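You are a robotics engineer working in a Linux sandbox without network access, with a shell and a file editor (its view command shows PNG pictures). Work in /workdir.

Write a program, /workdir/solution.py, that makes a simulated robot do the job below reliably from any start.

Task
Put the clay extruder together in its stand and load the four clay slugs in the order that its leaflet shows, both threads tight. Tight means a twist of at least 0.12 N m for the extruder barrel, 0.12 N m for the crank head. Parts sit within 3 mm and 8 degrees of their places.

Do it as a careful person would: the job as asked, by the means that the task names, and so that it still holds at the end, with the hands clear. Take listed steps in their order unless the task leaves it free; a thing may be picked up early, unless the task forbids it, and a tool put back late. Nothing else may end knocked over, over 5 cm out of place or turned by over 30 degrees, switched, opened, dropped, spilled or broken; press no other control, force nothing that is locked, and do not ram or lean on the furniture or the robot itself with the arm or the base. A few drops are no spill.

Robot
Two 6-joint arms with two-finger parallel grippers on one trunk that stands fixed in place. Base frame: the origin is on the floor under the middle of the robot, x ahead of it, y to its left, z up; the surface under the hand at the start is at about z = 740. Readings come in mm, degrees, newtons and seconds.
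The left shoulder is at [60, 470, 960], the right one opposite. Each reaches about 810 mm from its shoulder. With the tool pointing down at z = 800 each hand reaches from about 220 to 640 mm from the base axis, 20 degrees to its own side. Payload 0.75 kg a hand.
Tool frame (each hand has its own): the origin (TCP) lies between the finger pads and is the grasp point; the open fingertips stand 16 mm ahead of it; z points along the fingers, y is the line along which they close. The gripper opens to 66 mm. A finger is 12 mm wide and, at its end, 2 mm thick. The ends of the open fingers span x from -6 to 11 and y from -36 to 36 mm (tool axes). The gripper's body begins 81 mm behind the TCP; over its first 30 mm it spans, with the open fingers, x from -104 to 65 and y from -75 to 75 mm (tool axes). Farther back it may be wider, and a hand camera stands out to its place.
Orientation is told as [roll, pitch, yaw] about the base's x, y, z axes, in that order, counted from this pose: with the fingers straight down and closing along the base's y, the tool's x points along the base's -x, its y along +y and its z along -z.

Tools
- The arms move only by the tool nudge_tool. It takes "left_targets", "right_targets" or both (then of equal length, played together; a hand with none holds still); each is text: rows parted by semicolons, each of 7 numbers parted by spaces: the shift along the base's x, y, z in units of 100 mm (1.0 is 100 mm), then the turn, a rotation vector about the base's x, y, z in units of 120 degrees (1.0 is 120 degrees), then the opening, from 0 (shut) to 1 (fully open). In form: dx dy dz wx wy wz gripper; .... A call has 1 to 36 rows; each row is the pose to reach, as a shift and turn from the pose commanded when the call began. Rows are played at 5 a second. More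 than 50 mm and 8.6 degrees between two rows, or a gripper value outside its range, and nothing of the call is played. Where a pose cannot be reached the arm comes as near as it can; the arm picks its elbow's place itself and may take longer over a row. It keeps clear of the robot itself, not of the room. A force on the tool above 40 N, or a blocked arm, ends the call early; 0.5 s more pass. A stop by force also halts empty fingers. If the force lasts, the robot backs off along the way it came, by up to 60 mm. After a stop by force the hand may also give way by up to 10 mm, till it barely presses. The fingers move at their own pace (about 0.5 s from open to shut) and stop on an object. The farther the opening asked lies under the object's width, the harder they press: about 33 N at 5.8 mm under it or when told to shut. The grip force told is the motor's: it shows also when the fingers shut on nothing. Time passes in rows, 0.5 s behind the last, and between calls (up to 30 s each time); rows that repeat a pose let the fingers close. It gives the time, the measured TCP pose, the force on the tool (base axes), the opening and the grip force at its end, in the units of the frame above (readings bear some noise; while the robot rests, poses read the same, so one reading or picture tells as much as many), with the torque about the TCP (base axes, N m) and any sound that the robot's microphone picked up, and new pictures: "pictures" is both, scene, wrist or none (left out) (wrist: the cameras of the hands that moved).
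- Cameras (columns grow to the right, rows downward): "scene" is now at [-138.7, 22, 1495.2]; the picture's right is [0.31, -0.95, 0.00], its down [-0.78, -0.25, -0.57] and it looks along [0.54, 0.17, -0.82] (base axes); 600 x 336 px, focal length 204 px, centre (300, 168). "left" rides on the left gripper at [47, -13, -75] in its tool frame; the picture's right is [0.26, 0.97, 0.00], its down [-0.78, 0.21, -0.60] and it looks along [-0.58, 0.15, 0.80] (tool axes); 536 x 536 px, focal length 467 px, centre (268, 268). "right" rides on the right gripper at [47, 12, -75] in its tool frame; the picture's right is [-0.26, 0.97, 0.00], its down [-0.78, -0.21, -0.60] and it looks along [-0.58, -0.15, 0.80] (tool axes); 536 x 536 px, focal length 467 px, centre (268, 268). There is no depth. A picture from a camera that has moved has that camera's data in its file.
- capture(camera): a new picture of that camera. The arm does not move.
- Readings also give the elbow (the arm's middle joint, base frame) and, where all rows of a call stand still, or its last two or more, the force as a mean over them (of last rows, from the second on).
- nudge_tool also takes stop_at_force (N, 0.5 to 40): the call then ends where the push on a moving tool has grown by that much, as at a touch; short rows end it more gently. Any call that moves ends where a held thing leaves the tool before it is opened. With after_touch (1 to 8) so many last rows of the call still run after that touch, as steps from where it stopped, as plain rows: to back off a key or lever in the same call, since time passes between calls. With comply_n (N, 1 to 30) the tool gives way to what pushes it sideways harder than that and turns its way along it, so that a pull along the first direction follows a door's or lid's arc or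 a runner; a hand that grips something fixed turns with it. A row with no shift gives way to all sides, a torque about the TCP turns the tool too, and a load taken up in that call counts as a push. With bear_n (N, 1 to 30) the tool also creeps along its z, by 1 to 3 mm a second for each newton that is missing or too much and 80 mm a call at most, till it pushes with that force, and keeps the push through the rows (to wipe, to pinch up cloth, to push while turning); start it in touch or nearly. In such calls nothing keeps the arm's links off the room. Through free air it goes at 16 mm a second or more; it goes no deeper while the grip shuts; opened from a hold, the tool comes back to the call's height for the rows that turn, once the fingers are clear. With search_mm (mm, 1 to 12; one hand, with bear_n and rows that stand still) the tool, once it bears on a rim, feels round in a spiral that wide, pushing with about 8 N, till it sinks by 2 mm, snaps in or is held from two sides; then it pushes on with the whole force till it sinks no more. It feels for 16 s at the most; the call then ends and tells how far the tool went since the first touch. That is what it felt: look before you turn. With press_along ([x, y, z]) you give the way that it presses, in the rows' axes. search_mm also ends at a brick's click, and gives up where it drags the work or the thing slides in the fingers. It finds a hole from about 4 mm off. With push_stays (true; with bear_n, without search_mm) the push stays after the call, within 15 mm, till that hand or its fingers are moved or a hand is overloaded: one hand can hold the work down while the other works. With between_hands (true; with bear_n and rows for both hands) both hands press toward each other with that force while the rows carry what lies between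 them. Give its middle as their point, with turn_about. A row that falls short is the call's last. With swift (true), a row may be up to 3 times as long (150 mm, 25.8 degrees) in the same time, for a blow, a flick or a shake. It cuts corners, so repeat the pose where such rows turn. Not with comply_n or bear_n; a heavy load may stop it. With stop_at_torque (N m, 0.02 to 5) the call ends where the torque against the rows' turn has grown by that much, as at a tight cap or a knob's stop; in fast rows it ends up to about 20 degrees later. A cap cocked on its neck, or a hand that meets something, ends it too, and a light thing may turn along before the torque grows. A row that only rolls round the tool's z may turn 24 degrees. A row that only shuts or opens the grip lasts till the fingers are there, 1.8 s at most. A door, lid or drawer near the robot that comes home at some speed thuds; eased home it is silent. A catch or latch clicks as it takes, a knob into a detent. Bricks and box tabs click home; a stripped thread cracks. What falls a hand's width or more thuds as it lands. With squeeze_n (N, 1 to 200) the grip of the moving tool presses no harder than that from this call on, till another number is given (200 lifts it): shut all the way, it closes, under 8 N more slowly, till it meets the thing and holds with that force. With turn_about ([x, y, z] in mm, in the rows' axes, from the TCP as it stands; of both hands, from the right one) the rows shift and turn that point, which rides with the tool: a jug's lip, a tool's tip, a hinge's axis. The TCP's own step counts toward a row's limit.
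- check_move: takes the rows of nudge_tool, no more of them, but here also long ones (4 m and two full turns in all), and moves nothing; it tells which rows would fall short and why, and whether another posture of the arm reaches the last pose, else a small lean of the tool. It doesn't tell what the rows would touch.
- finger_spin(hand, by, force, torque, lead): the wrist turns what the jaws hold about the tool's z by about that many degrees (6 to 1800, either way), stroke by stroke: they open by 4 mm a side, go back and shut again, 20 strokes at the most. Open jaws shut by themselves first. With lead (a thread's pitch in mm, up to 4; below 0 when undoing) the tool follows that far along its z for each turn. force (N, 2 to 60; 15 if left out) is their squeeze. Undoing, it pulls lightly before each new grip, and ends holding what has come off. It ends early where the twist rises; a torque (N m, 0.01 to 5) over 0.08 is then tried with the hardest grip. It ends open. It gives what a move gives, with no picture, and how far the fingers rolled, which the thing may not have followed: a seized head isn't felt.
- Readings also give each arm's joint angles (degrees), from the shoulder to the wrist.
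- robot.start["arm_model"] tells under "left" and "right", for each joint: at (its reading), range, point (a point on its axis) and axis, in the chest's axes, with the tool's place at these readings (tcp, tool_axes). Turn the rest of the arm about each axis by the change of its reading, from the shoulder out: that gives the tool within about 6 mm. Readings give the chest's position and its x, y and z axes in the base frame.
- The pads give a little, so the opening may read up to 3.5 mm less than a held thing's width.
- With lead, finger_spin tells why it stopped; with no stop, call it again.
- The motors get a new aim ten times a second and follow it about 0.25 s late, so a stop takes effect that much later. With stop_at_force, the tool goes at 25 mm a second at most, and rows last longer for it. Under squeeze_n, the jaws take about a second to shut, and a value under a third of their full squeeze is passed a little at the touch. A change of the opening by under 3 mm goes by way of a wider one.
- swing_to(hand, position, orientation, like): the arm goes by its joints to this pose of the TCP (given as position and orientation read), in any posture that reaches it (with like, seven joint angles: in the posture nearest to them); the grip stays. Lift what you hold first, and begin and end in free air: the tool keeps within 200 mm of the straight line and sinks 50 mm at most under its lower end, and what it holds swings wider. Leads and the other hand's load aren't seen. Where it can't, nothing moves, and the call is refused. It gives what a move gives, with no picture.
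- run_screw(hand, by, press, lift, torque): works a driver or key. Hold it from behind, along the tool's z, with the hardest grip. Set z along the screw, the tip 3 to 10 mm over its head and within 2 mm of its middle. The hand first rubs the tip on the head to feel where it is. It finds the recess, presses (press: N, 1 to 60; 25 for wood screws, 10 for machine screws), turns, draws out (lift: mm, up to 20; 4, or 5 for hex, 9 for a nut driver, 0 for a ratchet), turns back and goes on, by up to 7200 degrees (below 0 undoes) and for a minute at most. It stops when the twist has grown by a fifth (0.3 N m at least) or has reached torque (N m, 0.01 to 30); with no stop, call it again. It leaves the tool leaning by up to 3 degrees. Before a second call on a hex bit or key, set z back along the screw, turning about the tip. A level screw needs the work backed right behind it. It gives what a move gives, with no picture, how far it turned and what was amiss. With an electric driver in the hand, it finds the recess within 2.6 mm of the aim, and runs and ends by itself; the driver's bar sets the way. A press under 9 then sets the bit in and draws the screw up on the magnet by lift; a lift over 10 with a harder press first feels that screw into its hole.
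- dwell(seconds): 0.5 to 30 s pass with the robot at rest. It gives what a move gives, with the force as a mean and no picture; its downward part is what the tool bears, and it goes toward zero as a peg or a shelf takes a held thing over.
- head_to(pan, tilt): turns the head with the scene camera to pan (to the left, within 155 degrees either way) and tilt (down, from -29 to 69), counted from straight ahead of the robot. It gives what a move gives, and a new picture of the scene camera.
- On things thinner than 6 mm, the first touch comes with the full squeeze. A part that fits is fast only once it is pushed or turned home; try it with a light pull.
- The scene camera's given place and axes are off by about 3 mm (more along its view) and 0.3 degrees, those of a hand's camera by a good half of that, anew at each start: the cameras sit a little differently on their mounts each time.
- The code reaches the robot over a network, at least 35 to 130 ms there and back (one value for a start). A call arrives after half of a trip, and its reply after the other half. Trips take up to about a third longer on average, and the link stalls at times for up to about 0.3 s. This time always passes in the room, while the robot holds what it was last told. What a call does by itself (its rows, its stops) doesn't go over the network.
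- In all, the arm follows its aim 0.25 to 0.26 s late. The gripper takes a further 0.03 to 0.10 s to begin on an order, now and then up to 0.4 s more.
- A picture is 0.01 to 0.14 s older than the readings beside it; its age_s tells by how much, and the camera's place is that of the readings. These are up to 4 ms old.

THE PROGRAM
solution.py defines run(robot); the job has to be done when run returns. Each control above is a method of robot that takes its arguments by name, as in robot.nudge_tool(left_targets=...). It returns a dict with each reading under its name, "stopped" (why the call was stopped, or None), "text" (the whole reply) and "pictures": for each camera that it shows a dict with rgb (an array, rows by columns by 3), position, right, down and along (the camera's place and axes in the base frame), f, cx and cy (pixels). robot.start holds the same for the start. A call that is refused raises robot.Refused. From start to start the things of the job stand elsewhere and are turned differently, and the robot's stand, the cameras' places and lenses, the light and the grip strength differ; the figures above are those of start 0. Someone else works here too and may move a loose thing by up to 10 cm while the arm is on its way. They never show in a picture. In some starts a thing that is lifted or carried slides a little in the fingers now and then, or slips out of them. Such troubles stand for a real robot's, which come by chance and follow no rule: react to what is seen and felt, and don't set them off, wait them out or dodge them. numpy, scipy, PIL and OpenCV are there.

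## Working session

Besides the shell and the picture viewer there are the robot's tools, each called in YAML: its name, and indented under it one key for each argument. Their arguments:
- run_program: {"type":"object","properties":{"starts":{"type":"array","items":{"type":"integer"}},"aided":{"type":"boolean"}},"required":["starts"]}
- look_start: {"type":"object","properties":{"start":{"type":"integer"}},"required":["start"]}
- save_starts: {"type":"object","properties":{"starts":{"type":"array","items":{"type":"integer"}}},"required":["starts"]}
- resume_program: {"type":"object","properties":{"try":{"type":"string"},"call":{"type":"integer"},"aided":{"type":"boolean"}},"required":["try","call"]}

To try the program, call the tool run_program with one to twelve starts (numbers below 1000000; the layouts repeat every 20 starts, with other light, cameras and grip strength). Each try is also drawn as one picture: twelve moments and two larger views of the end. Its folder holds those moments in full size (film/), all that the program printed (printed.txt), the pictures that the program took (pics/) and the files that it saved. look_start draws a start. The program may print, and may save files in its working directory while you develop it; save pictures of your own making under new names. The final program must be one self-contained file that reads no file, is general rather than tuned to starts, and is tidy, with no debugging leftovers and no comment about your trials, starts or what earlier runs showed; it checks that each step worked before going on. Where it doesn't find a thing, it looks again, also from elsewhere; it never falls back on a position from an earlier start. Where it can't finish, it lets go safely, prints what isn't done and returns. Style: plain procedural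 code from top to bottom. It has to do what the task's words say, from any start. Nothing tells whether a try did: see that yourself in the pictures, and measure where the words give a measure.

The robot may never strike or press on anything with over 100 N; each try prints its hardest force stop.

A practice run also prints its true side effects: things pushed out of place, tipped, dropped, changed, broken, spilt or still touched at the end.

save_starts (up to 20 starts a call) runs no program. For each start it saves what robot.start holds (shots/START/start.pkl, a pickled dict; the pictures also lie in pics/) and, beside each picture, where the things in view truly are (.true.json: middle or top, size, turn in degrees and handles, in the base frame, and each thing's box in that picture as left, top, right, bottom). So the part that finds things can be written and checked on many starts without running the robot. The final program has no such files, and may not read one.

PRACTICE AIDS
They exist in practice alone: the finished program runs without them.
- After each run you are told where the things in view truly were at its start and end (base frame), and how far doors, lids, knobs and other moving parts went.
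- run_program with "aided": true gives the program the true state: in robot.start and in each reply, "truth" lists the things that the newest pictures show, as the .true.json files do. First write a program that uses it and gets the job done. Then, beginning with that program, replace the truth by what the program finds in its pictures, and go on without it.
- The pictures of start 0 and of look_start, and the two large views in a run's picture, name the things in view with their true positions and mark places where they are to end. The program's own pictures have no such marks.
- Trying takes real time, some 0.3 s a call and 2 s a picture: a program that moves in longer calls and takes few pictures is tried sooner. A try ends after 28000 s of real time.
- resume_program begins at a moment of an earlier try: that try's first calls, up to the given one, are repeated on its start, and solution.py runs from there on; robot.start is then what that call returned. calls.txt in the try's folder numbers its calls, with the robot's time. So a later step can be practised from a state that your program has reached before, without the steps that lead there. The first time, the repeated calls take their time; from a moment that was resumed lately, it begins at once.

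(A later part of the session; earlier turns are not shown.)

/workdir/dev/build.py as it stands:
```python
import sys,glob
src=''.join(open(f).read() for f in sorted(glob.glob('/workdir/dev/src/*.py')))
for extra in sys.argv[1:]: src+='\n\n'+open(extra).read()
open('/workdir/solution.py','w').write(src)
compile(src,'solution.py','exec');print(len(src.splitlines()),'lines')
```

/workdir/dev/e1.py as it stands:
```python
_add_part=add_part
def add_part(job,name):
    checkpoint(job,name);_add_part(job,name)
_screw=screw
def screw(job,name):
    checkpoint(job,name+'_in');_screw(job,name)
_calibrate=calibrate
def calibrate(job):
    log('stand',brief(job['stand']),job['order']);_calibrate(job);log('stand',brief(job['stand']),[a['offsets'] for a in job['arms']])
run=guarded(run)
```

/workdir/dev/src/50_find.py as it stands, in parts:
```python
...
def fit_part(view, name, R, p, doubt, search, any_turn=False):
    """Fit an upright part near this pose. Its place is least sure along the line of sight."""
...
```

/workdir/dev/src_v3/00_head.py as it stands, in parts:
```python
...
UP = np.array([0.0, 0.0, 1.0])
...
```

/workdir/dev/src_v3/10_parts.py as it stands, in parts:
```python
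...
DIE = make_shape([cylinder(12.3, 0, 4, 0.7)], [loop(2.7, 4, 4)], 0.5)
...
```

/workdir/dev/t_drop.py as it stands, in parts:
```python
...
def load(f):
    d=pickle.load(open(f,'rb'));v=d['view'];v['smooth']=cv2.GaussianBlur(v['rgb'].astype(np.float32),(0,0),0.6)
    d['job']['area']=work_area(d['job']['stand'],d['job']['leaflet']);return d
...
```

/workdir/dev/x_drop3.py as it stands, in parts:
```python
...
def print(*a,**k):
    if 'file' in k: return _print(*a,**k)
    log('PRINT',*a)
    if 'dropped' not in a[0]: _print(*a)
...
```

```bash
cd /workdir; cat > dev/an52.py <<'EOF'
import sys,glob,pickle,numpy as np
for f in sorted(glob.glob('/workdir/dev/src/*.py')): exec(open(f).read())
np.set_printoptions(precision=1,suppress=True)
rng=np.random.default_rng(0);n=0
for f in sorted(glob.glob('/workdir/runs/03[789]*/views/*.pkl')+glob.glob('/workdir/runs/028*/views/00*.pkl')):
    d=pickle.load(open(f,'rb'))
    if d.get('who')!='fit_part' or len(d['shape']['solids'])!=1 or d['shape']['solids'][0].shape!=DIE['solids'][0].shape or not np.allclose(d['shape']['solids'][0],DIE['solids'][0]): continue
    if np.linalg.norm(d['p']-d['fit']['p'])>170 or d['fit']['share']<0.7: continue
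    d['smooth']=cv2.GaussianBlur(d['rgb'].astype(np.float32),(0,0),0.6);p=d['fit']['p'];out=[]
    for dz in (0,-14,14):
        for k in range(2):
            a=rng.uniform(0,6.28);q=p+np.array([np.cos(a)*7*(dz!=0),np.sin(a)*7*(dz!=0),dz])
            fit=max((fit_part(d,'die',np.eye(3),q+UP*l,4,25) for l in (0,-15,15)),key=merit)
            out.append('%.2f/%.1f'%(fit['share'],np.linalg.norm(fit['p']-p)))
    print(f.split('/')[3],f[-12:-4],p,'%.2f'%d['fit']['share'],' '.join(out));n+=1
    if n>14: break
EOF
timeout 500 python3 dev/an52.py
```

```text
028_start158 0069_024 [609.6 -36.3 758. ] 0.81 0.81/0.1 0.81/0.1 0.81/0.1 0.81/0.3 0.52/30.2 0.52/6.0
028_start160 0062_025 [ 501.2 -229.4  755.3] 0.82 0.81/0.4 0.81/0.4 0.86/4.2 0.82/0.2 0.80/0.1 0.81/0.1
028_start161 0087_029 [ 484.3 -165.6  755.9] 0.80 0.86/2.6 0.86/2.6 0.86/2.7 0.85/2.7 0.86/2.6 0.88/2.5
028_start162 0073_025 [ 567.7 -111.4  758.9] 1.00 1.00/0.5 1.00/0.5 1.00/0.6 1.00/0.5 0.99/0.3 1.00/0.6
028_start165 0067_028 [330.5 -89.3 756.4] 0.87 0.87/0.1 0.87/0.1 0.87/0.1 0.87/0.0 0.86/0.0 0.86/0.1
028_start167 0063_026 [396.4 -34.  757.1] 0.94 0.94/0.1 0.94/0.1 0.94/0.1 0.94/0.1 0.94/0.1 0.93/0.1
028_start168 0066_025 [ 446.9 -146.2  755.7] 0.85 0.86/0.1 0.86/0.1 0.86/0.2 0.83/1.3 0.83/1.0 0.84/0.5
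028_start171 0070_027 [ 308.2 -197.9  754.8] 0.87 0.85/0.0 0.85/0.0 0.86/0.1 0.87/0.2 0.86/0.3 0.86/0.2
028_start173 0064_026 [298.2 -47.3 754.4] 0.86 0.88/5.0 0.88/5.0 0.83/0.4 0.88/5.0 0.85/0.2 0.88/0.4
028_start174 0068_031 [ 373.7 -198.1  752.3] 0.93 0.93/0.0 0.93/0.0 0.93/0.0 0.93/0.1 0.93/0.0 0.93/0.0
028_start179 0062_027 [ 435.1 -112.   759.3] 0.90 0.90/0.5 0.90/0.5 0.90/0.4 0.90/0.3 0.91/0.2 0.88/0.2
037_start221 0067_026 [ 481.5 -163.8  756.9] 0.91 0.92/0.0 0.92/0.0 0.92/0.1 0.92/0.1 0.92/0.1 0.92/0.0
037_start229 0069_025 [540.5  -8.7 757.7] 0.98 0.98/0.4 0.98/0.4 0.98/0.2 0.98/0.2 0.98/0.4 0.98/0.1
037_start237 0065_027 [ 381.3 -228.9  756.4] 0.85 0.87/0.1 0.87/0.1 0.87/0.0 0.87/0.2 0.87/0.0 0.87/0.1
037_start238 0066_024 [609.  -37.3 757.6] 0.99 0.99/0.3 0.99/0.3 0.54/6.9 0.54/17.9 0.99/0.3 0.54/30.1
```

```bash
cd /workdir; cp -r dev/src dev/src_v4; python3 dev/build.py dev/dbg.py dev/e1.py; df -h /workdir | tail -1
```

```text
1889 lines
/dev/vda        252G  9.0G   73G  12% /
```

run_program:
  starts: [241,243,244,246,248,250,251,253,255,256,257,259]

```text
start 241: the program ran to its end; ended at 1334 s after 660 calls; force stops 0; side effects: none; picture: runs/040_start241/film.png
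truly, at the start (base frame, mm): extruder nozzle middle [527.0, -44.0, 749.0], turned 36.0 degrees; die disc middle [482.0, -169.0, 757.0], turned -98.0 degrees; purple clay slug middle [343.0, -152.0, 747.0], turned -107.0 degrees; white clay slug middle [411.0, 116.0, 747.0], turned 113.0 degrees; pink clay slug middle [538.0, 204.0, 747.0], turned -50.0 degrees; brass piston middle [310.0, 95.0, 748.0], turned -106.0 degrees; extruder barrel middle [255.0, 104.0, 783.0], turned 131.0 degrees; crank head middle [513.0, 129.0, 779.0], turned 106.0 degrees; label middle [393.0, 323.0, 802.0], turned -90.0 degrees; label stand middle [395.0, 323.0, 771.0], turned -90.0 degrees; extruder stand middle [425.0, -15.0, 765.0], turned -90.0 degrees; pink mailer right inner wall middle [343.0, 413.0, 741.0], turned to -0.0 degrees (shut 90.0, open 0.0); die rest middle [482.0, -169.0, 747.0], turned -98.0 degrees; pink mailer right wall top middle [343.0, 444.0, 741.0], turned to -0.0 degrees (shut 90.0, open 0.0); pink mailer right outer wall middle [343.0, 475.0, 741.0], turned to -0.0 degrees (shut 90.0, open 0.0); oval teal stone middle [365.0, -335.0, 745.0], turned -90.0 degrees
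truly, at the end (base frame, mm): extruder nozzle middle [425.0, -15.0, 791.0], turned 27.0 degrees; extruder barrel middle [425.0, -15.0, 833.0], turned -143.0 degrees; crank head middle [425.0, -15.0, 904.0], turned 35.0 degrees; label middle [393.0, 323.0, 802.0], turned -90.0 degrees; pink mailer right outer wall middle [343.0, 475.0, 741.0], turned to -0.0 degrees (shut 90.0, open 0.0); pink mailer right inner wall middle [343.0, 413.0, 741.0], turned to -0.0 degrees (shut 90.0, open 0.0); brass necklace middle [394.0, -540.0, 753.0], turned -90.0 degrees; pink mailer right front ear middle [265.0, 484.0, 741.0], turned to -0.0 degrees (shut 90.0, open 0.0); small daisy stone middle [330.0, -382.0, 745.0], turned -70.0 degrees; pink mailer right back ear middle [421.0, 484.0, 741.0], turned to 0.0 degrees (shut 90.0, open 0.0); setting pad middle [395.0, -540.0, 745.0], turned -90.0 degrees; purple teardrop stone middle [398.0, -384.0, 745.0], turned -115.0 degrees; label stand middle [395.0, 323.0, 771.0], turned -90.0 degrees; pink mailer middle [343.0, 585.0, 741.0], turned -90.0 degrees; oval teal stone middle [365.0, -335.0, 745.0], turned -90.0 degrees; pink mailer front wall middle [264.0, 585.0, 741.0], turned to 0.0 degrees (shut 90.0, open 0.0)
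truly, parts that move: pink mailer right inner wall turns from 90 (shut) to 0 (open) degrees: -0 at the start, -0 to -0 on the way, -0 at the end; pink mailer right wall top turns from 90 (shut) to 0 (open) degrees: -0 at the start, -0 to -0 on the way, -0 at the end; pink mailer right outer wall turns from 90 (shut) to 0 (open) degrees: -0 at the start, -0 to -0 on the way, -0 at the end; pink mailer right front ear turns from 90 (shut) to 0 (open) degrees: -0 at the start, -0 to -0 on the way, -0 at the end; pink mailer right back ear turns from 90 (shut) to 0 (open) degrees: 0 at the start, 0 to 0 on the way, 0 at the end; pink mailer front wall turns from 90 (shut) to 0 (open) degrees: 0 at the start, 0 to 0 on the way, 0 at the end; pink mailer right lid wing turns from 90 (shut) to 0 (open) degrees: 0 at the start, 0 to 0 on the way, 0 at the end; pink mailer back wall turns from 90 (shut) to 0 (open) degrees: -0 at the start, -0 to -0 on the way, -0 at the end
die: the right arm was stopped: stopped in row 18 (right hand): the held thing left the tool; the commanded pose is now the measured one
die: the die doesn't show in the bore
The extruder is put together and loaded, and both threads are tight.

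start 243: the program ran to its end; ended at 1544 s after 741 calls; force stops 0; side effects: none; picture: runs/040_start243/film.png
truly, at the start (base frame, mm): extruder nozzle middle [605.0, -53.0, 749.0], turned 104.0 degrees; die disc middle [402.0, -212.0, 757.0], turned -95.0 degrees; white clay slug middle [615.0, 21.0, 747.0], turned -88.0 degrees; pink clay slug middle [287.0, -99.0, 747.0], turned 75.0 degrees; black clay slug middle [330.0, 55.0, 747.0], turned 102.0 degrees; brass piston middle [526.0, 121.0, 748.0], turned 21.0 degrees; extruder barrel middle [384.0, 6.0, 783.0], turned -38.0 degrees; crank head middle [456.0, 142.0, 779.0], turned 147.0 degrees; label middle [443.0, 323.0, 802.0], turned -90.0 degrees; label stand middle [445.0, 323.0, 771.0], turned -90.0 degrees; pink mailer right inner wall middle [393.0, 413.0, 741.0], turned to -0.0 degrees (shut 90.0, open 0.0); pink mailer right wall top middle [393.0, 444.0, 741.0], turned to -0.0 degrees (shut 90.0, open 0.0); pink mailer right outer wall middle [393.0, 475.0, 741.0], turned to -0.0 degrees (shut 90.0, open 0.0); pink mailer right front ear middle [315.0, 484.0, 741.0], turned to -0.0 degrees (shut 90.0, open 0.0); die rest middle [402.0, -212.0, 747.0], turned -95.0 degrees; pink mailer right back ear middle [471.0, 484.0, 741.0], turned to 0.0 degrees (shut 90.0, open 0.0)
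truly, at the end (base frame, mm): brass piston middle [475.0, -16.0, 858.0], turned 81.0 degrees; extruder barrel middle [475.0, -15.0, 833.0], turned 11.0 degrees; crank head middle [475.0, -15.0, 904.0], turned -141.0 degrees; pink mailer right front ear middle [315.0, 484.0, 741.0], turned to -0.0 degrees (shut 90.0, open 0.0); pink mailer right outer wall middle [393.0, 475.0, 741.0], turned to -0.0 degrees (shut 90.0, open 0.0); label middle [443.0, 323.0, 802.0], turned -90.0 degrees; pink mailer right inner wall middle [393.0, 413.0, 741.0], turned to -0.0 degrees (shut 90.0, open 0.0); small daisy stone middle [380.0, -382.0, 745.0], turned -70.0 degrees; brass necklace middle [444.0, -540.0, 753.0], turned -90.0 degrees; pink mailer front wall middle [314.0, 585.0, 741.0], turned to 0.0 degrees (shut 90.0, open 0.0); setting pad middle [445.0, -540.0, 745.0], turned -90.0 degrees; pink mailer middle [393.0, 585.0, 741.0], turned -90.0 degrees; pink mailer right back ear middle [471.0, 484.0, 741.0], turned to 0.0 degrees (shut 90.0, open 0.0); purple teardrop stone middle [448.0, -384.0, 745.0], turned -115.0 degrees; label stand middle [445.0, 323.0, 771.0], turned -90.0 degrees; oval teal stone middle [415.0, -335.0, 745.0], turned -90.0 degrees
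truly, parts that move: pink mailer right inner wall turns from 90 (shut) to 0 (open) degrees: -0 at the start, -0 to -0 on the way, -0 at the end; pink mailer right wall top turns from 90 (shut) to 0 (open) degrees: -0 at the start, -0 to -0 on the way, -0 at the end; pink mailer right outer wall turns from 90 (shut) to 0 (open) degrees: -0 at the start, -0 to -0 on the way, -0 at the end; pink mailer right front ear turns from 90 (shut) to 0 (open) degrees: -0 at the start, -0 to -0 on the way, -0 at the end; pink mailer right back ear turns from 90 (shut) to 0 (open) degrees: 0 at the start, 0 to 0 on the way, 0 at the end; pink mailer front wall turns from 90 (shut) to 0 (open) degrees: 0 at the start, 0 to 0 on the way, 0 at the end; pink mailer back wall turns from 90 (shut) to 0 (open) degrees: -0 at the start, -0 to -0 on the way, -0 at the end; pink mailer right lid wing turns from 90 (shut) to 0 (open) degrees: 0 at the start, 0 to 0 on the way, 0 at the end
The extruder is put together and loaded, and both threads are tight.

start 244: the program ran to its end; ended at 1060 s after 568 calls; force stops 0; side effects: none; picture: runs/040_start244/film.png
truly, at the start (base frame, mm): extruder nozzle middle [289.0, -39.0, 749.0], turned -137.0 degrees; die disc middle [474.0, -81.0, 757.0], turned -87.0 degrees; purple clay slug middle [276.0, 276.0, 747.0], turned 175.0 degrees; white clay slug middle [248.0, 113.0, 747.0], turned -48.0 degrees; pink clay slug middle [543.0, 40.0, 747.0], turned -46.0 degrees; brass piston middle [403.0, -155.0, 748.0], turned -103.0 degrees; extruder barrel middle [298.0, 55.0, 783.0], turned -143.0 degrees; crank head middle [459.0, 239.0, 779.0], turned 157.0 degrees; label middle [393.0, 423.0, 802.0],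 turned -90.0 degrees; label stand middle [395.0, 423.0, 771.0], turned -90.0 degrees; die rest middle [474.0, -81.0, 747.0], turned -87.0 degrees; extruder stand middle [425.0, 85.0, 765.0], turned -90.0 degrees; oval teal stone middle [365.0, -235.0, 745.0], turned -90.0 degrees; round yellow stone middle [430.0, -235.0, 745.0], turned -105.0 degrees; small daisy stone middle [330.0, -282.0, 745.0], turned -70.0 degrees; purple teardrop stone middle [398.0, -284.0, 745.0], turned -115.0 degrees
truly, at the end (base frame, mm): extruder nozzle middle [425.0, 85.0, 791.0], turned -93.0 degrees; extruder barrel middle [425.0, 85.0, 833.0], turned -169.0 degrees; crank head middle [425.0, 85.0, 905.0], turned -134.0 degrees; label middle [393.0, 423.0, 802.0], turned -90.0 degrees; label stand middle [395.0, 423.0, 771.0], turned -90.0 degrees; brass necklace middle [394.0, -440.0, 753.0], turned -90.0 degrees; pink mailer right inner wall middle [343.0, 513.0, 741.0], turned to -0.0 degrees (shut 90.0, open 0.0); setting pad middle [395.0, -440.0, 745.0], turned -90.0 degrees; pink mailer right wall top middle [343.0, 544.0, 741.0], turned to -0.0 degrees (shut 90.0, open 0.0); pink mailer right outer wall middle [343.0, 575.0, 741.0], turned to -0.0 degrees (shut 90.0, open 0.0); pink mailer right front ear middle [265.0, 584.0, 741.0], turned to -0.0 degrees (shut 90.0, open 0.0); pink mailer right back ear middle [421.0, 584.0, 741.0], turned to 0.0 degrees (shut 90.0, open 0.0); small daisy stone middle [330.0, -282.0, 745.0], turned -70.0 degrees; purple teardrop stone middle [398.0, -284.0, 745.0], turned -115.0 degrees; pink mailer right lid wing middle [503.0, 591.0, 741.0], turned to 0.0 degrees (shut 90.0, open 0.0); pink mailer middle [343.0, 685.0, 741.0],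 turned -90.0 degrees
truly, parts that move: pink mailer right inner wall turns from 90 (shut) to 0 (open) degrees: -0 at the start, -0 to -0 on the way, -0 at the end; pink mailer right outer wall turns from 90 (shut) to 0 (open) degrees: -0 at the start, -0 to -0 on the way, -0 at the end; pink mailer right front ear turns from 90 (shut) to 0 (open) degrees: -0 at the start, -0 to -0 on the way, -0 at the end; pink mailer right back ear turns from 90 (shut) to 0 (open) degrees: 0 at the start, 0 to 0 on the way, 0 at the end; pink mailer right wall top turns from 90 (shut) to 0 (open) degrees: -0 at the start, -0 to -0 on the way, -0 at the end; pink mailer right lid wing turns from 90 (shut) to 0 (open) degrees: 0 at the start, 0 to 0 on the way, 0 at the end
The extruder is put together and loaded, and both threads are tight.

start 246: the program ran to its end; ended at 1334 s after 689 calls; force stops 0; side effects: none; picture: runs/040_start246/film.png
truly, at the start (base frame, mm): extruder nozzle middle [442.0, -215.0, 749.0], turned 96.0 degrees; die disc middle [490.0, -130.0, 757.0], turned -59.0 degrees; pink clay slug middle [554.0, -85.0, 747.0], turned 173.0 degrees; black clay slug middle [383.0, -14.0, 747.0], turned -7.0 degrees; brass piston middle [423.0, -123.0, 748.0], turned -178.0 degrees; extruder barrel middle [515.0, 192.0, 783.0], turned 13.0 degrees; crank head middle [440.0, 178.0, 779.0], turned 131.0 degrees; label middle [443.0, 373.0, 802.0], turned -90.0 degrees; label stand middle [445.0, 373.0, 771.0], turned -90.0 degrees; extruder stand middle [475.0, 35.0, 765.0], turned -90.0 degrees; die rest middle [490.0, -130.0, 747.0], turned -59.0 degrees; pink mailer right inner wall middle [393.0, 463.0, 741.0], turned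 to -0.0 degrees (shut 90.0, open 0.0); oval teal stone middle [415.0, -285.0, 745.0], turned -90.0 degrees; small daisy stone middle [380.0, -332.0, 745.0], turned -70.0 degrees; round yellow stone middle [480.0, -285.0, 745.0], turned -105.0 degrees; pink mailer right wall top middle [393.0, 494.0, 741.0], turned to -0.0 degrees (shut 90.0, open 0.0)
truly, at the end (base frame, mm): extruder nozzle middle [475.0, 35.0, 791.0], turned 147.0 degrees; extruder barrel middle [475.0, 35.0, 833.0], turned -44.0 degrees; crank head middle [475.0, 35.0, 904.0], turned 42.0 degrees; label middle [443.0, 373.0, 802.0], turned -90.0 degrees; pink mailer right inner wall middle [393.0, 463.0, 741.0], turned to -0.0 degrees (shut 90.0, open 0.0); pink mailer right front ear middle [315.0, 534.0, 741.0], turned to -0.0 degrees (shut 90.0, open 0.0); brass necklace middle [444.0, -490.0, 753.0], turned -90.0 degrees; pink mailer right outer wall middle [393.0, 525.0, 741.0], turned to -0.0 degrees (shut 90.0, open 0.0); setting pad middle [445.0, -490.0, 745.0], turned -90.0 degrees; label stand middle [445.0, 373.0, 771.0], turned -90.0 degrees; small daisy stone middle [380.0, -332.0, 745.0], turned -70.0 degrees; pink mailer right back ear middle [471.0, 534.0, 741.0], turned to 0.0 degrees (shut 90.0, open 0.0); pink mailer front wall middle [313.0, 635.0, 741.0], turned to 0.0 degrees (shut 90.0, open 0.0); purple teardrop stone middle [448.0, -334.0, 745.0], turned -115.0 degrees; pink mailer middle [393.0, 635.0, 741.0], turned -90.0 degrees; pink mailer back wall middle [473.0, 635.0, 741.0], turned to -0.0 degrees (shut 90.0, open 0.0)
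truly, parts that move: pink mailer right inner wall turns from 90 (shut) to 0 (open) degrees: -0 at the start, -0 to -0 on the way, -0 at the end; pink mailer right wall top turns from 90 (shut) to 0 (open) degrees: -0 at the start, -0 to -0 on the way, -0 at the end; pink mailer right front ear turns from 90 (shut) to 0 (open) degrees: -0 at the start, -0 to -0 on the way, -0 at the end; pink mailer right outer wall turns from 90 (shut) to 0 (open) degrees: -0 at the start, -0 to -0 on the way, -0 at the end; pink mailer right back ear turns from 90 (shut) to 0 (open) degrees: 0 at the start, 0 to 0 on the way, 0 at the end; pink mailer front wall turns from 90 (shut) to 0 (open) degrees: 0 at the start, 0 to 0 on the way, 0 at the end; pink mailer right lid wing turns from 90 (shut) to 0 (open) degrees: 0 at the start, 0 to 0 on the way, 0 at the end; pink mailer back wall turns from 90 (shut) to 0 (open) degrees: -0 at the start, -0 to -0 on the way, -0 at the end
The extruder is put together and loaded, and both threads are tight.

start 248: the program ran to its end; ended at 1214 s after 610 calls; force stops 0; side effects: none; picture: runs/040_start248/film.png
truly, at the start (base frame, mm): extruder nozzle middle [449.0, -240.0, 749.0], turned 160.0 degrees; die disc middle [448.0, -144.0, 757.0], turned -111.0 degrees; purple clay slug middle [374.0, -124.0, 747.0], turned -153.0 degrees; pink clay slug middle [238.0, 15.0, 747.0], turned -72.0 degrees; brass piston middle [318.0, -143.0, 748.0], turned -168.0 degrees; extruder barrel middle [318.0, 116.0, 783.0], turned -175.0 degrees; crank head middle [425.0, 119.0, 779.0], turned 128.0 degrees; round yellow stone middle [380.0, -335.0, 745.0], turned -105.0 degrees; oval teal stone middle [315.0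, -335.0, 745.0], turned -90.0 degrees; die rest middle [448.0, -144.0, 747.0], turned -111.0 degrees; extruder stand middle [375.0, -15.0, 765.0], turned -90.0 degrees; purple teardrop stone middle [348.0, -384.0, 745.0], turned -115.0 degrees; square pink stone middle [415.0, -382.0, 745.0], turned -80.0 degrees; small daisy stone middle [280.0, -382.0, 745.0], turned -70.0 degrees; label middle [343.0, 323.0, 802.0], turned -90.0 degrees; extruder leaflet middle [623.0, -10.0, 873.0], turned -93.0 degrees
truly, at the end (base frame, mm): extruder nozzle middle [375.0, -15.0, 791.0], turned 148.0 degrees; extruder barrel middle [375.0, -15.0, 833.0], turned 171.0 degrees; crank head middle [375.0, -15.0, 904.0], turned 33.0 degrees; label middle [343.0, 323.0, 802.0], turned -90.0 degrees; brass necklace middle [344.0, -540.0, 753.0], turned -90.0 degrees; pink mailer right outer wall middle [293.0, 475.0, 741.0], turned to -0.0 degrees (shut 90.0, open 0.0); pink mailer right wall top middle [293.0, 444.0, 741.0], turned to -0.0 degrees (shut 90.0, open 0.0); pink mailer right back ear middle [371.0, 484.0, 741.0], turned to 0.0 degrees (shut 90.0, open 0.0); setting pad middle [345.0, -540.0, 745.0], turned -90.0 degrees; pink mailer right inner wall middle [293.0, 413.0, 741.0], turned to -0.0 degrees (shut 90.0, open 0.0); purple teardrop stone middle [348.0, -384.0, 745.0], turned -115.0 degrees; small daisy stone middle [280.0, -382.0, 745.0], turned -70.0 degrees; label stand middle [345.0, 323.0, 771.0], turned -90.0 degrees; square pink stone middle [415.0, -382.0, 745.0], turned -80.0 degrees; pink mailer right front ear middle [215.0, 484.0, 741.0], turned to -0.0 degrees (shut 90.0, open 0.0); pink mailer middle [293.0, 585.0, 741.0], turned -90.0 degrees
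truly, parts that move: pink mailer right outer wall turns from 90 (shut) to 0 (open) degrees: -0 at the start, -0 to -0 on the way, -0 at the end; pink mailer right back ear turns from 90 (shut) to 0 (open) degrees: 0 at the start, 0 to 0 on the way, 0 at the end; pink mailer right wall top turns from 90 (shut) to 0 (open) degrees: -0 at the start, -0 to -0 on the way, -0 at the end; pink mailer right inner wall turns from 90 (shut) to 0 (open) degrees: -0 at the start, -0 to -0 on the way, -0 at the end; pink mailer right front ear turns from 90 (shut) to 0 (open) degrees: -0 at the start, -0 to -0 on the way, -0 at the end; pink mailer right lid wing turns from 90 (shut) to 0 (open) degrees: 0 at the start, 0 to 0 on the way, 0 at the end; pink mailer lid turns from 90 (shut) to 0 (open) degrees: -0 at the start, -0 to -0 on the way, -0 at the end
The extruder is put together and loaded, and both threads are tight.

start 250: the program ran to its end; ended at 1237 s after 637 calls; force stops 0; side effects: none; picture: runs/040_start250/film.png
truly, at the start (base frame, mm): extruder nozzle middle [531.0, 7.0, 749.0], turned 32.0 degrees; die disc middle [350.0, -107.0, 757.0], turned -104.0 degrees; pink clay slug middle [368.0, 300.0, 747.0], turned -1.0 degrees; brass piston middle [360.0, -188.0, 748.0], turned 23.0 degrees; extruder barrel middle [449.0, 207.0, 783.0], turned -9.0 degrees; crank head middle [523.0, 206.0, 779.0], turned 106.0 degrees; label middle [393.0, 423.0, 802.0], turned -90.0 degrees; die rest middle [350.0, -107.0, 747.0], turned -104.0 degrees; extruder stand middle [425.0, 85.0, 765.0], turned -90.0 degrees; label stand middle [395.0, 423.0, 771.0], turned -90.0 degrees; oval teal stone middle [365.0, -235.0, 745.0],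 turned -90.0 degrees; round yellow stone middle [430.0, -235.0, 745.0], turned -105.0 degrees; purple teardrop stone middle [398.0, -284.0, 745.0], turned -115.0 degrees; square pink stone middle [465.0, -282.0, 745.0], turned -80.0 degrees; pink mailer right inner wall middle [343.0, 513.0, 741.0], turned to -0.0 degrees (shut 90.0, open 0.0); extruder leaflet middle [696.0, 55.0, 873.0], turned -95.0 degrees
truly, at the end (base frame, mm): extruder nozzle middle [425.0, 85.0, 791.0], turned 28.0 degrees; extruder barrel middle [425.0, 85.0, 833.0], turned -44.0 degrees; crank head middle [425.0, 85.0, 905.0], turned 45.0 degrees; label middle [393.0, 423.0, 802.0], turned -90.0 degrees; label stand middle [395.0, 423.0, 771.0], turned -90.0 degrees; brass necklace middle [394.0, -440.0, 753.0], turned -90.0 degrees; pink mailer right inner wall middle [343.0, 513.0, 741.0], turned to -0.0 degrees (shut 90.0, open 0.0); setting pad middle [395.0, -440.0, 745.0], turned -90.0 degrees; pink mailer right outer wall middle [343.0, 575.0, 741.0], turned to -0.0 degrees (shut 90.0, open 0.0); pink mailer right front ear middle [265.0, 584.0, 741.0], turned to -0.0 degrees (shut 90.0, open 0.0); pink mailer right back ear middle [421.0, 584.0, 741.0], turned to 0.0 degrees (shut 90.0, open 0.0); pink mailer right lid wing middle [503.0, 591.0, 741.0], turned to 0.0 degrees (shut 90.0, open 0.0); pink mailer middle [343.0, 685.0, 741.0], turned -90.0 degrees; pink mailer front wall middle [264.0, 685.0, 741.0], turned to 0.0 degrees (shut 90.0, open 0.0); pink mailer back wall middle [423.0, 685.0, 741.0], turned to -0.0 degrees (shut 90.0, open 0.0); necklace leaflet middle [664.0, -440.0, 873.0], turned -90.0 degrees
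truly, parts that move: pink mailer right inner wall turns from 90 (shut) to 0 (open) degrees: -0 at the start, -0 to -0 on the way, -0 at the end; pink mailer right outer wall turns from 90 (shut) to 0 (open) degrees: -0 at the start, -0 to -0 on the way, -0 at the end; pink mailer right front ear turns from 90 (shut) to 0 (open) degrees: -0 at the start, -0 to -0 on the way, -0 at the end; pink mailer right back ear turns from 90 (shut) to 0 (open) degrees: 0 at the start, 0 to 0 on the way, 0 at the end; pink mailer right lid wing turns from 90 (shut) to 0 (open) degrees: 0 at the start, 0 to 0 on the way, 0 at the end; pink mailer right wall top turns from 90 (shut) to 0 (open) degrees: -0 at the start, -0 to -0 on the way, -0 at the end; pink mailer front wall turns from 90 (shut) to 0 (open) degrees: 0 at the start, 0 to 0 on the way, 0 at the end; pink mailer back wall turns from 90 (shut) to 0 (open) degrees: -0 at the start, -0 to -0 on the way, -0 at the end
pink: the pink is no longer where it was
The extruder is put together and loaded, and both threads are tight.

start 251: the program ran to its end; ended at 1189 s after 676 calls; force stops 0; side effects: none; picture: runs/040_start251/film.png
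truly, at the start (base frame, mm): extruder nozzle middle [492.0, -127.0, 749.0], turned -9.0 degrees; die disc middle [311.0, -198.0, 757.0], turned -105.0 degrees; pink clay slug middle [298.0, 93.0, 747.0], turned 103.0 degrees; brass piston middle [490.0, -177.0, 748.0], turned -103.0 degrees; extruder barrel middle [417.0, 118.0, 783.0], turned -132.0 degrees; crank head middle [489.0, 43.0, 779.0], turned -140.0 degrees; label middle [343.0, 273.0, 802.0], turned -90.0 degrees; label stand middle [345.0, 273.0, 771.0], turned -90.0 degrees; die rest middle [311.0, -198.0, 747.0], turned -105.0 degrees; extruder stand middle [375.0, -65.0, 765.0], turned -90.0 degrees; pink mailer right inner wall middle [293.0, 363.0, 741.0], turned to -0.0 degrees (shut 90.0, open 0.0); pink mailer right wall top middle [293.0, 394.0, 741.0], turned to -0.0 degrees (shut 90.0, open 0.0); oval teal stone middle [315.0, -385.0, 745.0], turned -90.0 degrees; round yellow stone middle [380.0, -385.0, 745.0], turned -105.0 degrees; pink mailer right outer wall middle [293.0, 425.0, 741.0], turned to -0.0 degrees (shut 90.0, open 0.0); pink mailer right back ear middle [371.0, 434.0, 741.0], turned to 0.0 degrees (shut 90.0, open 0.0)
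truly, at the end (base frame, mm): brass piston middle [375.0, -65.0, 858.0], turned -90.0 degrees; extruder barrel middle [375.0, -65.0, 833.0], turned -149.0 degrees; crank head middle [375.0, -65.0, 905.0], turned -152.0 degrees; purple teardrop stone middle [348.0, -434.0, 745.0], turned -115.0 degrees; small daisy stone middle [280.0, -432.0, 745.0], turned -70.0 degrees; pink mailer right back ear middle [371.0, 434.0, 741.0], turned to 0.0 degrees (shut 90.0, open 0.0); pink mailer right outer wall middle [293.0, 425.0, 741.0], turned to -0.0 degrees (shut 90.0, open 0.0); square pink stone middle [415.0, -432.0, 745.0], turned -80.0 degrees; pink mailer back wall middle [373.0, 535.0, 741.0], turned to -0.0 degrees (shut 90.0, open 0.0); pink mailer middle [293.0, 535.0, 741.0], turned -90.0 degrees; round yellow stone middle [380.0, -385.0, 745.0], turned -105.0 degrees; brass necklace middle [344.0, -590.0, 753.0], turned -90.0 degrees; label middle [343.0, 273.0, 802.0], turned -90.0 degrees; setting pad middle [345.0, -590.0, 745.0], turned -90.0 degrees; pink mailer right inner wall middle [293.0, 363.0, 741.0], turned to -0.0 degrees (shut 90.0, open 0.0); pink mailer right lid wing middle [453.0, 441.0, 741.0], turned to 0.0 degrees (shut 90.0, open 0.0)
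truly, parts that move: pink mailer right inner wall turns from 90 (shut) to 0 (open) degrees: -0 at the start, -0 to -0 on the way, -0 at the end; pink mailer right wall top turns from 90 (shut) to 0 (open) degrees: -0 at the start, -0 to -0 on the way, -0 at the end; pink mailer right outer wall turns from 90 (shut) to 0 (open) degrees: -0 at the start, -0 to -0 on the way, -0 at the end; pink mailer right back ear turns from 90 (shut) to 0 (open) degrees: 0 at the start, 0 to 0 on the way, 0 at the end; pink mailer back wall turns from 90 (shut) to 0 (open) degrees: -0 at the start, -0 to -0 on the way, -0 at the end; pink mailer right front ear turns from 90 (shut) to 0 (open) degrees: -0 at the start, -0 to -0 on the way, -0 at the end; pink mailer right lid wing turns from 90 (shut) to 0 (open) degrees: 0 at the start, 0 to 0 on the way, 0 at the end; pink mailer front wall turns from 90 (shut) to 0 (open) degrees: 0 at the start, 0 to 0 on the way, 0 at the end
The extruder is put together and loaded, and both threads are tight.

start 253: the program ran to its end; ended at 1119 s after 599 calls; force stops 0; side effects: none; picture: runs/040_start253/film.png
truly, at the start (base frame, mm): extruder nozzle middle [333.0, -184.0, 749.0], turned 97.0 degrees; die disc middle [299.0, -44.0, 757.0], turned -88.0 degrees; white clay slug middle [539.0, 174.0, 747.0], turned 44.0 degrees; pink clay slug middle [399.0, -101.0, 747.0], turned -71.0 degrees; black clay slug middle [512.0, 293.0, 747.0], turned 91.0 degrees; brass piston middle [475.0, -29.0, 748.0], turned -177.0 degrees; extruder barrel middle [533.0, -19.0, 783.0], turned -161.0 degrees; crank head middle [422.0, 223.0, 779.0], turned 54.0 degrees; extruder stand middle [425.0, 85.0, 765.0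], turned -90.0 degrees; die rest middle [299.0, -44.0, 747.0], turned -88.0 degrees; oval teal stone middle [365.0, -235.0, 745.0], turned -90.0 degrees; round yellow stone middle [430.0, -235.0, 745.0], turned -105.0 degrees; small daisy stone middle [330.0, -282.0, 745.0], turned -70.0 degrees; purple teardrop stone middle [398.0, -284.0, 745.0], turned -115.0 degrees; label middle [393.0, 423.0, 802.0], turned -90.0 degrees; square pink stone middle [465.0, -282.0, 745.0], turned -80.0 degrees
truly, at the end (base frame, mm): extruder nozzle middle [425.0, 85.0, 791.0], turned 27.0 degrees; extruder barrel middle [425.0, 85.0, 833.0], turned -124.0 degrees; crank head middle [425.0, 85.0, 904.0], turned 44.0 degrees; label middle [393.0, 423.0, 802.0], turned -90.0 degrees; label stand middle [395.0, 423.0, 771.0], turned -90.0 degrees; brass necklace middle [394.0, -440.0, 753.0], turned -90.0 degrees; setting pad middle [395.0, -440.0, 745.0], turned -90.0 degrees; pink mailer right inner wall middle [343.0, 513.0, 741.0], turned to -0.0 degrees (shut 90.0, open 0.0); pink mailer right outer wall middle [343.0, 575.0, 741.0], turned to -0.0 degrees (shut 90.0, open 0.0); pink mailer right front ear middle [265.0, 584.0, 741.0], turned to -0.0 degrees (shut 90.0, open 0.0); pink mailer right back ear middle [421.0, 584.0, 741.0], turned to 0.0 degrees (shut 90.0, open 0.0); small daisy stone middle [330.0, -282.0, 745.0], turned -70.0 degrees; purple teardrop stone middle [398.0, -284.0, 745.0], turned -115.0 degrees; pink mailer right lid wing middle [503.0, 591.0, 741.0], turned to 0.0 degrees (shut 90.0, open 0.0); pink mailer middle [343.0, 685.0, 741.0], turned -90.0 degrees; pink mailer front wall middle [263.0, 685.0, 741.0], turned to 0.0 degrees (shut 90.0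, open 0.0)
truly, parts that move: pink mailer right inner wall turns from 90 (shut) to 0 (open) degrees: -0 at the start, -0 to -0 on the way, -0 at the end; pink mailer right wall top turns from 90 (shut) to 0 (open) degrees: -0 at the start, -0 to -0 on the way, -0 at the end; pink mailer right outer wall turns from 90 (shut) to 0 (open) degrees: -0 at the start, -0 to -0 on the way, -0 at the end; pink mailer right front ear turns from 90 (shut) to 0 (open) degrees: -0 at the start, -0 to -0 on the way, -0 at the end; pink mailer right back ear turns from 90 (shut) to 0 (open) degrees: 0 at the start, 0 to 0 on the way, 0 at the end; pink mailer right lid wing turns from 90 (shut) to 0 (open) degrees: 0 at the start, 0 to 0 on the way, 0 at the end; pink mailer front wall turns from 90 (shut) to 0 (open) degrees: 0 at the start, 0 to 0 on the way, 0 at the end
The extruder is put together and loaded, and both threads are tight.

start 255: the program ran to its end; ended at 1206 s after 646 calls; force stops 0; side effects: none; picture: runs/040_start255/film.png
truly, at the start (base frame, mm): extruder nozzle middle [273.0, 90.0, 749.0], turned 95.0 degrees; purple clay slug middle [519.0, -133.0, 747.0], turned 172.0 degrees; white clay slug middle [447.0, -5.0, 747.0], turned 166.0 degrees; pink clay slug middle [286.0, -127.0, 747.0], turned 155.0 degrees; black clay slug middle [548.0, -34.0, 747.0], turned -89.0 degrees; brass piston middle [369.0, 78.0, 748.0], turned 48.0 degrees; extruder barrel middle [552.0, -388.0, 783.0], turned -164.0 degrees; crank head middle [439.0, 62.0, 779.0], turned -17.0 degrees; label middle [393.0, 223.0, 802.0], turned -90.0 degrees; label stand middle [395.0, 223.0, 771.0], turned -90.0 degrees; extruder stand middle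 [425.0, -115.0, 765.0], turned -90.0 degrees; pink mailer right inner wall middle [343.0, 313.0, 741.0], turned to -0.0 degrees (shut 90.0, open 0.0); pink mailer right wall top middle [343.0, 344.0, 741.0], turned to -0.0 degrees (shut 90.0, open 0.0); die rest middle [425.0, -325.0, 747.0], turned -115.0 degrees; pink mailer right front ear middle [265.0, 384.0, 741.0], turned to -0.0 degrees (shut 90.0, open 0.0); pink mailer right outer wall middle [343.0, 375.0, 741.0], turned to -0.0 degrees (shut 90.0, open 0.0)
truly, at the end (base frame, mm): extruder nozzle middle [425.0, -115.0, 791.0], turned 28.0 degrees; extruder barrel middle [425.0, -115.0, 833.0], turned -111.0 degrees; crank head middle [425.0, -115.0, 904.0], turned -47.0 degrees; small daisy stone middle [330.0, -482.0, 745.0], turned -70.0 degrees; oval teal stone middle [365.0, -435.0, 745.0], turned -90.0 degrees; pink mailer middle [343.0, 485.0, 741.0], turned -90.0 degrees; purple teardrop stone middle [398.0, -484.0, 745.0], turned -115.0 degrees; pink mailer front wall middle [263.0, 485.0, 741.0], turned to 0.0 degrees (shut 90.0, open 0.0); pink mailer back wall middle [423.0, 485.0, 741.0], turned to -0.0 degrees (shut 90.0, open 0.0); round yellow stone middle [430.0, -435.0, 745.0], turned -105.0 degrees; pink mailer right outer wall middle [343.0, 375.0, 741.0], turned to -0.0 degrees (shut 90.0, open 0.0); pink mailer right front ear middle [265.0, 384.0, 741.0], turned to -0.0 degrees (shut 90.0, open 0.0); pink mailer left outer wall middle [343.0, 595.0, 741.0], turned to -0.0 degrees (shut 90.0, open 0.0); square pink stone middle [465.0, -482.0, 745.0], turned -80.0 degrees; pink mailer right back ear middle [421.0, 384.0, 741.0], turned to 0.0 degrees (shut 90.0, open 0.0); pink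 mailer left front ear middle [265.0, 586.0, 741.0], turned to -0.0 degrees (shut 90.0, open 0.0)
truly, parts that move: pink mailer right inner wall turns from 90 (shut) to 0 (open) degrees: -0 at the start, -0 to -0 on the way, -0 at the end; pink mailer right wall top turns from 90 (shut) to 0 (open) degrees: -0 at the start, -0 to -0 on the way, -0 at the end; pink mailer right front ear turns from 90 (shut) to 0 (open) degrees: -0 at the start, -0 to -0 on the way, -0 at the end; pink mailer right outer wall turns from 90 (shut) to 0 (open) degrees: -0 at the start, -0 to -0 on the way, -0 at the end; pink mailer front wall turns from 90 (shut) to 0 (open) degrees: 0 at the start, 0 to 0 on the way, 0 at the end; pink mailer back wall turns from 90 (shut) to 0 (open) degrees: -0 at the start, -0 to -0 on the way, -0 at the end; pink mailer right back ear turns from 90 (shut) to 0 (open) degrees: 0 at the start, 0 to 0 on the way, 0 at the end; pink mailer left outer wall turns from 90 (shut) to 0 (open) degrees: -0 at the start, -0 to -0 on the way, -0 at the end
The extruder is put together and loaded, and both threads are tight.

start 256: the program ran to its end; ended at 1231 s after 616 calls; force stops 0; side effects: none; picture: runs/040_start256/film.png
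truly, at the start (base frame, mm): extruder nozzle middle [572.0, -33.0, 749.0], turned -39.0 degrees; die disc middle [519.0, -127.0, 757.0], turned -109.0 degrees; brass piston middle [364.0, -148.0, 748.0], turned 114.0 degrees; extruder barrel middle [371.0, 21.0, 783.0], turned 95.0 degrees; crank head middle [369.0, 326.0, 779.0], turned -57.0 degrees; label middle [443.0, 423.0, 802.0], turned -90.0 degrees; oval teal stone middle [415.0, -235.0, 745.0], turned -90.0 degrees; label stand middle [445.0, 423.0, 771.0], turned -90.0 degrees; small daisy stone middle [380.0, -282.0, 745.0], turned -70.0 degrees; round yellow stone middle [480.0, -235.0, 745.0], turned -105.0 degrees; die rest middle [519.0, -127.0, 747.0], turned -109.0 degrees; purple teardrop stone middle [448.0, -284.0, 745.0], turned -115.0 degrees; extruder stand middle [475.0, 85.0, 765.0], turned -90.0 degrees; square pink stone middle [515.0, -282.0, 745.0], turned -80.0 degrees; pink mailer right inner wall middle [393.0, 513.0, 741.0], turned to -0.0 degrees (shut 90.0, open 0.0); pink mailer right outer wall middle [393.0, 575.0, 741.0], turned to -0.0 degrees (shut 90.0, open 0.0)
truly, at the end (base frame, mm): extruder nozzle middle [475.0, 85.0, 791.0], turned -32.0 degrees; extruder barrel middle [475.0, 85.0, 833.0], turned 155.0 degrees; crank head middle [475.0, 85.0, 904.0], turned -134.0 degrees; label middle [443.0, 423.0, 802.0], turned -90.0 degrees; brass necklace middle [444.0, -440.0, 753.0], turned -90.0 degrees; pink mailer right inner wall middle [393.0, 513.0, 741.0], turned to -0.0 degrees (shut 90.0, open 0.0); label stand middle [445.0, 423.0, 771.0], turned -90.0 degrees; setting pad middle [445.0, -440.0, 745.0], turned -90.0 degrees; pink mailer right front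 ear middle [315.0, 584.0, 741.0], turned to -0.0 degrees (shut 90.0, open 0.0); pink mailer right outer wall middle [393.0, 575.0, 741.0], turned to -0.0 degrees (shut 90.0, open 0.0); small daisy stone middle [380.0, -282.0, 745.0], turned -70.0 degrees; pink mailer right back ear middle [471.0, 584.0, 741.0], turned to 0.0 degrees (shut 90.0, open 0.0); pink mailer front wall middle [313.0, 685.0, 741.0], turned to 0.0 degrees (shut 90.0, open 0.0); pink mailer middle [393.0, 685.0, 741.0], turned -90.0 degrees; pink mailer right lid wing middle [553.0, 591.0, 741.0], turned to 0.0 degrees (shut 90.0, open 0.0); pink mailer back wall middle [473.0, 685.0, 741.0], turned to -0.0 degrees (shut 90.0, open 0.0)
truly, parts that move: pink mailer right inner wall turns from 90 (shut) to 0 (open) degrees: -0 at the start, -0 to -0 on the way, -0 at the end; pink mailer right outer wall turns from 90 (shut) to 0 (open) degrees: -0 at the start, -0 to -0 on the way, -0 at the end; pink mailer right front ear turns from 90 (shut) to 0 (open) degrees: -0 at the start, -0 to -0 on the way, -0 at the end; pink mailer right back ear turns from 90 (shut) to 0 (open) degrees: 0 at the start, 0 to 0 on the way, 0 at the end; pink mailer front wall turns from 90 (shut) to 0 (open) degrees: 0 at the start, 0 to 0 on the way, 0 at the end; pink mailer right wall top turns from 90 (shut) to 0 (open) degrees: -0 at the start, -0 to -0 on the way, -0 at the end; pink mailer right lid wing turns from 90 (shut) to 0 (open) degrees: 0 at the start, 0 to 0 on the way, 0 at the end; pink mailer back wall turns from 90 (shut) to 0 (open) degrees: -0 at the start, -0 to -0 on the way, -0 at the end
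The extruder is put together and loaded, and both threads are tight.

start 257: the program ran to its end; ended at 1255 s after 636 calls; force stops 0; side effects: none; picture: runs/040_start257/film.png
truly, at the start (base frame, mm): extruder nozzle middle [284.0, -110.0, 749.0], turned 69.0 degrees; die disc middle [380.0, -232.0, 757.0], turned -109.0 degrees; purple clay slug middle [519.0, -51.0, 747.0], turned 174.0 degrees; white clay slug middle [478.0, 200.0, 747.0], turned -57.0 degrees; black clay slug middle [460.0, 118.0, 747.0], turned -64.0 degrees; extruder barrel middle [528.0, -93.0, 783.0], turned 1.0 degrees; crank head middle [415.0, 123.0, 779.0], turned -1.0 degrees; label middle [393.0, 323.0, 802.0], turned -90.0 degrees; label stand middle [395.0, 323.0, 771.0], turned -90.0 degrees; extruder stand middle [425.0, -15.0, 765.0], turned -90.0 degrees; die rest middle [380.0, -232.0, 747.0], turned -109.0 degrees; oval teal stone middle [365.0, -335.0, 745.0], turned -90.0 degrees; pink mailer right inner wall middle [343.0, 413.0, 741.0], turned to -0.0 degrees (shut 90.0, open 0.0); small daisy stone middle [330.0, -382.0, 745.0], turned -70.0 degrees; extruder leaflet middle [678.0, -23.0, 873.0], turned -85.0 degrees; purple teardrop stone middle [398.0, -384.0, 745.0], turned -115.0 degrees
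truly, at the end (base frame, mm): extruder nozzle middle [425.0, -15.0, 791.0], turned 28.0 degrees; extruder barrel middle [425.0, -15.0, 833.0], turned 61.0 degrees; crank head middle [425.0, -15.0, 904.0], turned 36.0 degrees; label middle [393.0, 323.0, 802.0], turned -90.0 degrees; pink mailer right outer wall middle [343.0, 475.0, 741.0], turned to -0.0 degrees (shut 90.0, open 0.0); brass necklace middle [394.0, -540.0, 753.0], turned -90.0 degrees; pink mailer right inner wall middle [343.0, 413.0, 741.0], turned to -0.0 degrees (shut 90.0, open 0.0); small daisy stone middle [330.0, -382.0, 745.0], turned -70.0 degrees; pink mailer right front ear middle [265.0, 484.0, 741.0], turned to -0.0 degrees (shut 90.0, open 0.0); setting pad middle [395.0, -540.0, 745.0], turned -90.0 degrees; pink mailer right back ear middle [421.0, 484.0, 741.0], turned to 0.0 degrees (shut 90.0, open 0.0); purple teardrop stone middle [398.0, -384.0, 745.0], turned -115.0 degrees; label stand middle [395.0, 323.0, 771.0], turned -90.0 degrees; pink mailer middle [343.0, 585.0, 741.0], turned -90.0 degrees; oval teal stone middle [365.0, -335.0, 745.0], turned -90.0 degrees; pink mailer front wall middle [263.0, 585.0, 741.0], turned to 0.0 degrees (shut 90.0, open 0.0)
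truly, parts that move: pink mailer right inner wall turns from 90 (shut) to 0 (open) degrees: -0 at the start, -0 to -0 on the way, -0 at the end; pink mailer right outer wall turns from 90 (shut) to 0 (open) degrees: -0 at the start, -0 to -0 on the way, -0 at the end; pink mailer right front ear turns from 90 (shut) to 0 (open) degrees: -0 at the start, -0 to -0 on the way, -0 at the end; pink mailer right back ear turns from 90 (shut) to 0 (open) degrees: 0 at the start, 0 to 0 on the way, 0 at the end; pink mailer front wall turns from 90 (shut) to 0 (open) degrees: 0 at the start, 0 to 0 on the way, 0 at the end; pink mailer back wall turns from 90 (shut) to 0 (open) degrees: -0 at the start, -0 to -0 on the way, -0 at the end; pink mailer right wall top turns from 90 (shut) to 0 (open) degrees: -0 at the start, -0 to -0 on the way, -0 at the end; pink mailer right lid wing turns from 90 (shut) to 0 (open) degrees: 0 at the start, 0 to 0 on the way, 0 at the end
The extruder is put together and loaded, and both threads are tight.

start 259: the program ran to its end; ended at 1090 s after 592 calls; force stops 0; side effects: none; picture: runs/040_start259/film.png
truly, at the start (base frame, mm): extruder nozzle middle [519.0, -44.0, 749.0], turned -85.0 degrees; die disc middle [434.0, -112.0, 757.0], turned -77.0 degrees; pink clay slug middle [507.0, 215.0, 747.0], turned 25.0 degrees; black clay slug middle [412.0, 207.0, 747.0], turned -100.0 degrees; brass piston middle [405.0, -34.0, 748.0], turned 134.0 degrees; extruder barrel middle [349.0, -110.0, 783.0], turned -124.0 degrees; crank head middle [414.0, 312.0, 779.0], turned 146.0 degrees; label middle [393.0, 423.0, 802.0], turned -90.0 degrees; die rest middle [434.0, -112.0, 747.0], turned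 -77.0 degrees; extruder stand middle [425.0, 85.0, 765.0], turned -90.0 degrees; label stand middle [395.0, 423.0, 771.0], turned -90.0 degrees; oval teal stone middle [365.0, -235.0, 745.0], turned -90.0 degrees; round yellow stone middle [430.0, -235.0, 745.0], turned -105.0 degrees; pink mailer right inner wall middle [343.0, 513.0, 741.0], turned to -0.0 degrees (shut 90.0, open 0.0); pink mailer right wall top middle [343.0, 544.0, 741.0], turned to -0.0 degrees (shut 90.0, open 0.0); square pink stone middle [465.0, -282.0, 745.0], turned -80.0 degrees
truly, at the end (base frame, mm): extruder nozzle middle [425.0, 85.0, 791.0], turned -93.0 degrees; extruder barrel middle [425.0, 85.0, 833.0], turned -100.0 degrees; crank head middle [425.0, 85.0, 904.0], turned -137.0 degrees; label middle [393.0, 423.0, 802.0], turned -90.0 degrees; label stand middle [395.0, 423.0, 771.0], turned -90.0 degrees; brass necklace middle [394.0, -440.0, 753.0], turned -90.0 degrees; pink mailer right inner wall middle [343.0, 513.0, 741.0], turned to -0.0 degrees (shut 90.0, open 0.0); setting pad middle [395.0, -440.0, 745.0], turned -90.0 degrees; pink mailer right outer wall middle [343.0, 575.0, 741.0], turned to -0.0 degrees (shut 90.0, open 0.0); pink mailer right front ear middle [265.0, 584.0, 741.0], turned to -0.0 degrees (shut 90.0, open 0.0); pink mailer right back ear middle [421.0, 584.0, 741.0], turned to 0.0 degrees (shut 90.0, open 0.0); pink mailer right lid wing middle [503.0, 591.0, 741.0], turned to 0.0 degrees (shut 90.0, open 0.0); pink mailer middle [343.0, 685.0, 741.0], turned -90.0 degrees; pink mailer front wall middle [264.0, 685.0, 741.0], turned to 0.0 degrees (shut 90.0, open 0.0); pink mailer back wall middle [423.0, 685.0, 741.0], turned to -0.0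 degrees (shut 90.0, open 0.0); necklace leaflet middle [664.0, -440.0, 873.0], turned -90.0 degrees
truly, parts that move: pink mailer right inner wall turns from 90 (shut) to 0 (open) degrees: -0 at the start, -0 to -0 on the way, -0 at the end; pink mailer right wall top turns from 90 (shut) to 0 (open) degrees: -0 at the start, -0 to -0 on the way, -0 at the end; pink mailer right outer wall turns from 90 (shut) to 0 (open) degrees: -0 at the start, -0 to -0 on the way, -0 at the end; pink mailer right front ear turns from 90 (shut) to 0 (open) degrees: -0 at the start, -0 to -0 on the way, -0 at the end; pink mailer right back ear turns from 90 (shut) to 0 (open) degrees: 0 at the start, 0 to 0 on the way, 0 at the end; pink mailer right lid wing turns from 90 (shut) to 0 (open) degrees: 0 at the start, 0 to 0 on the way, 0 at the end; pink mailer front wall turns from 90 (shut) to 0 (open) degrees: 0 at the start, 0 to 0 on the way, 0 at the end; pink mailer back wall turns from 90 (shut) to 0 (open) degrees: -0 at the start, -0 to -0 on the way, -0 at the end
The extruder is put together and loaded, and both threads are tight.
```

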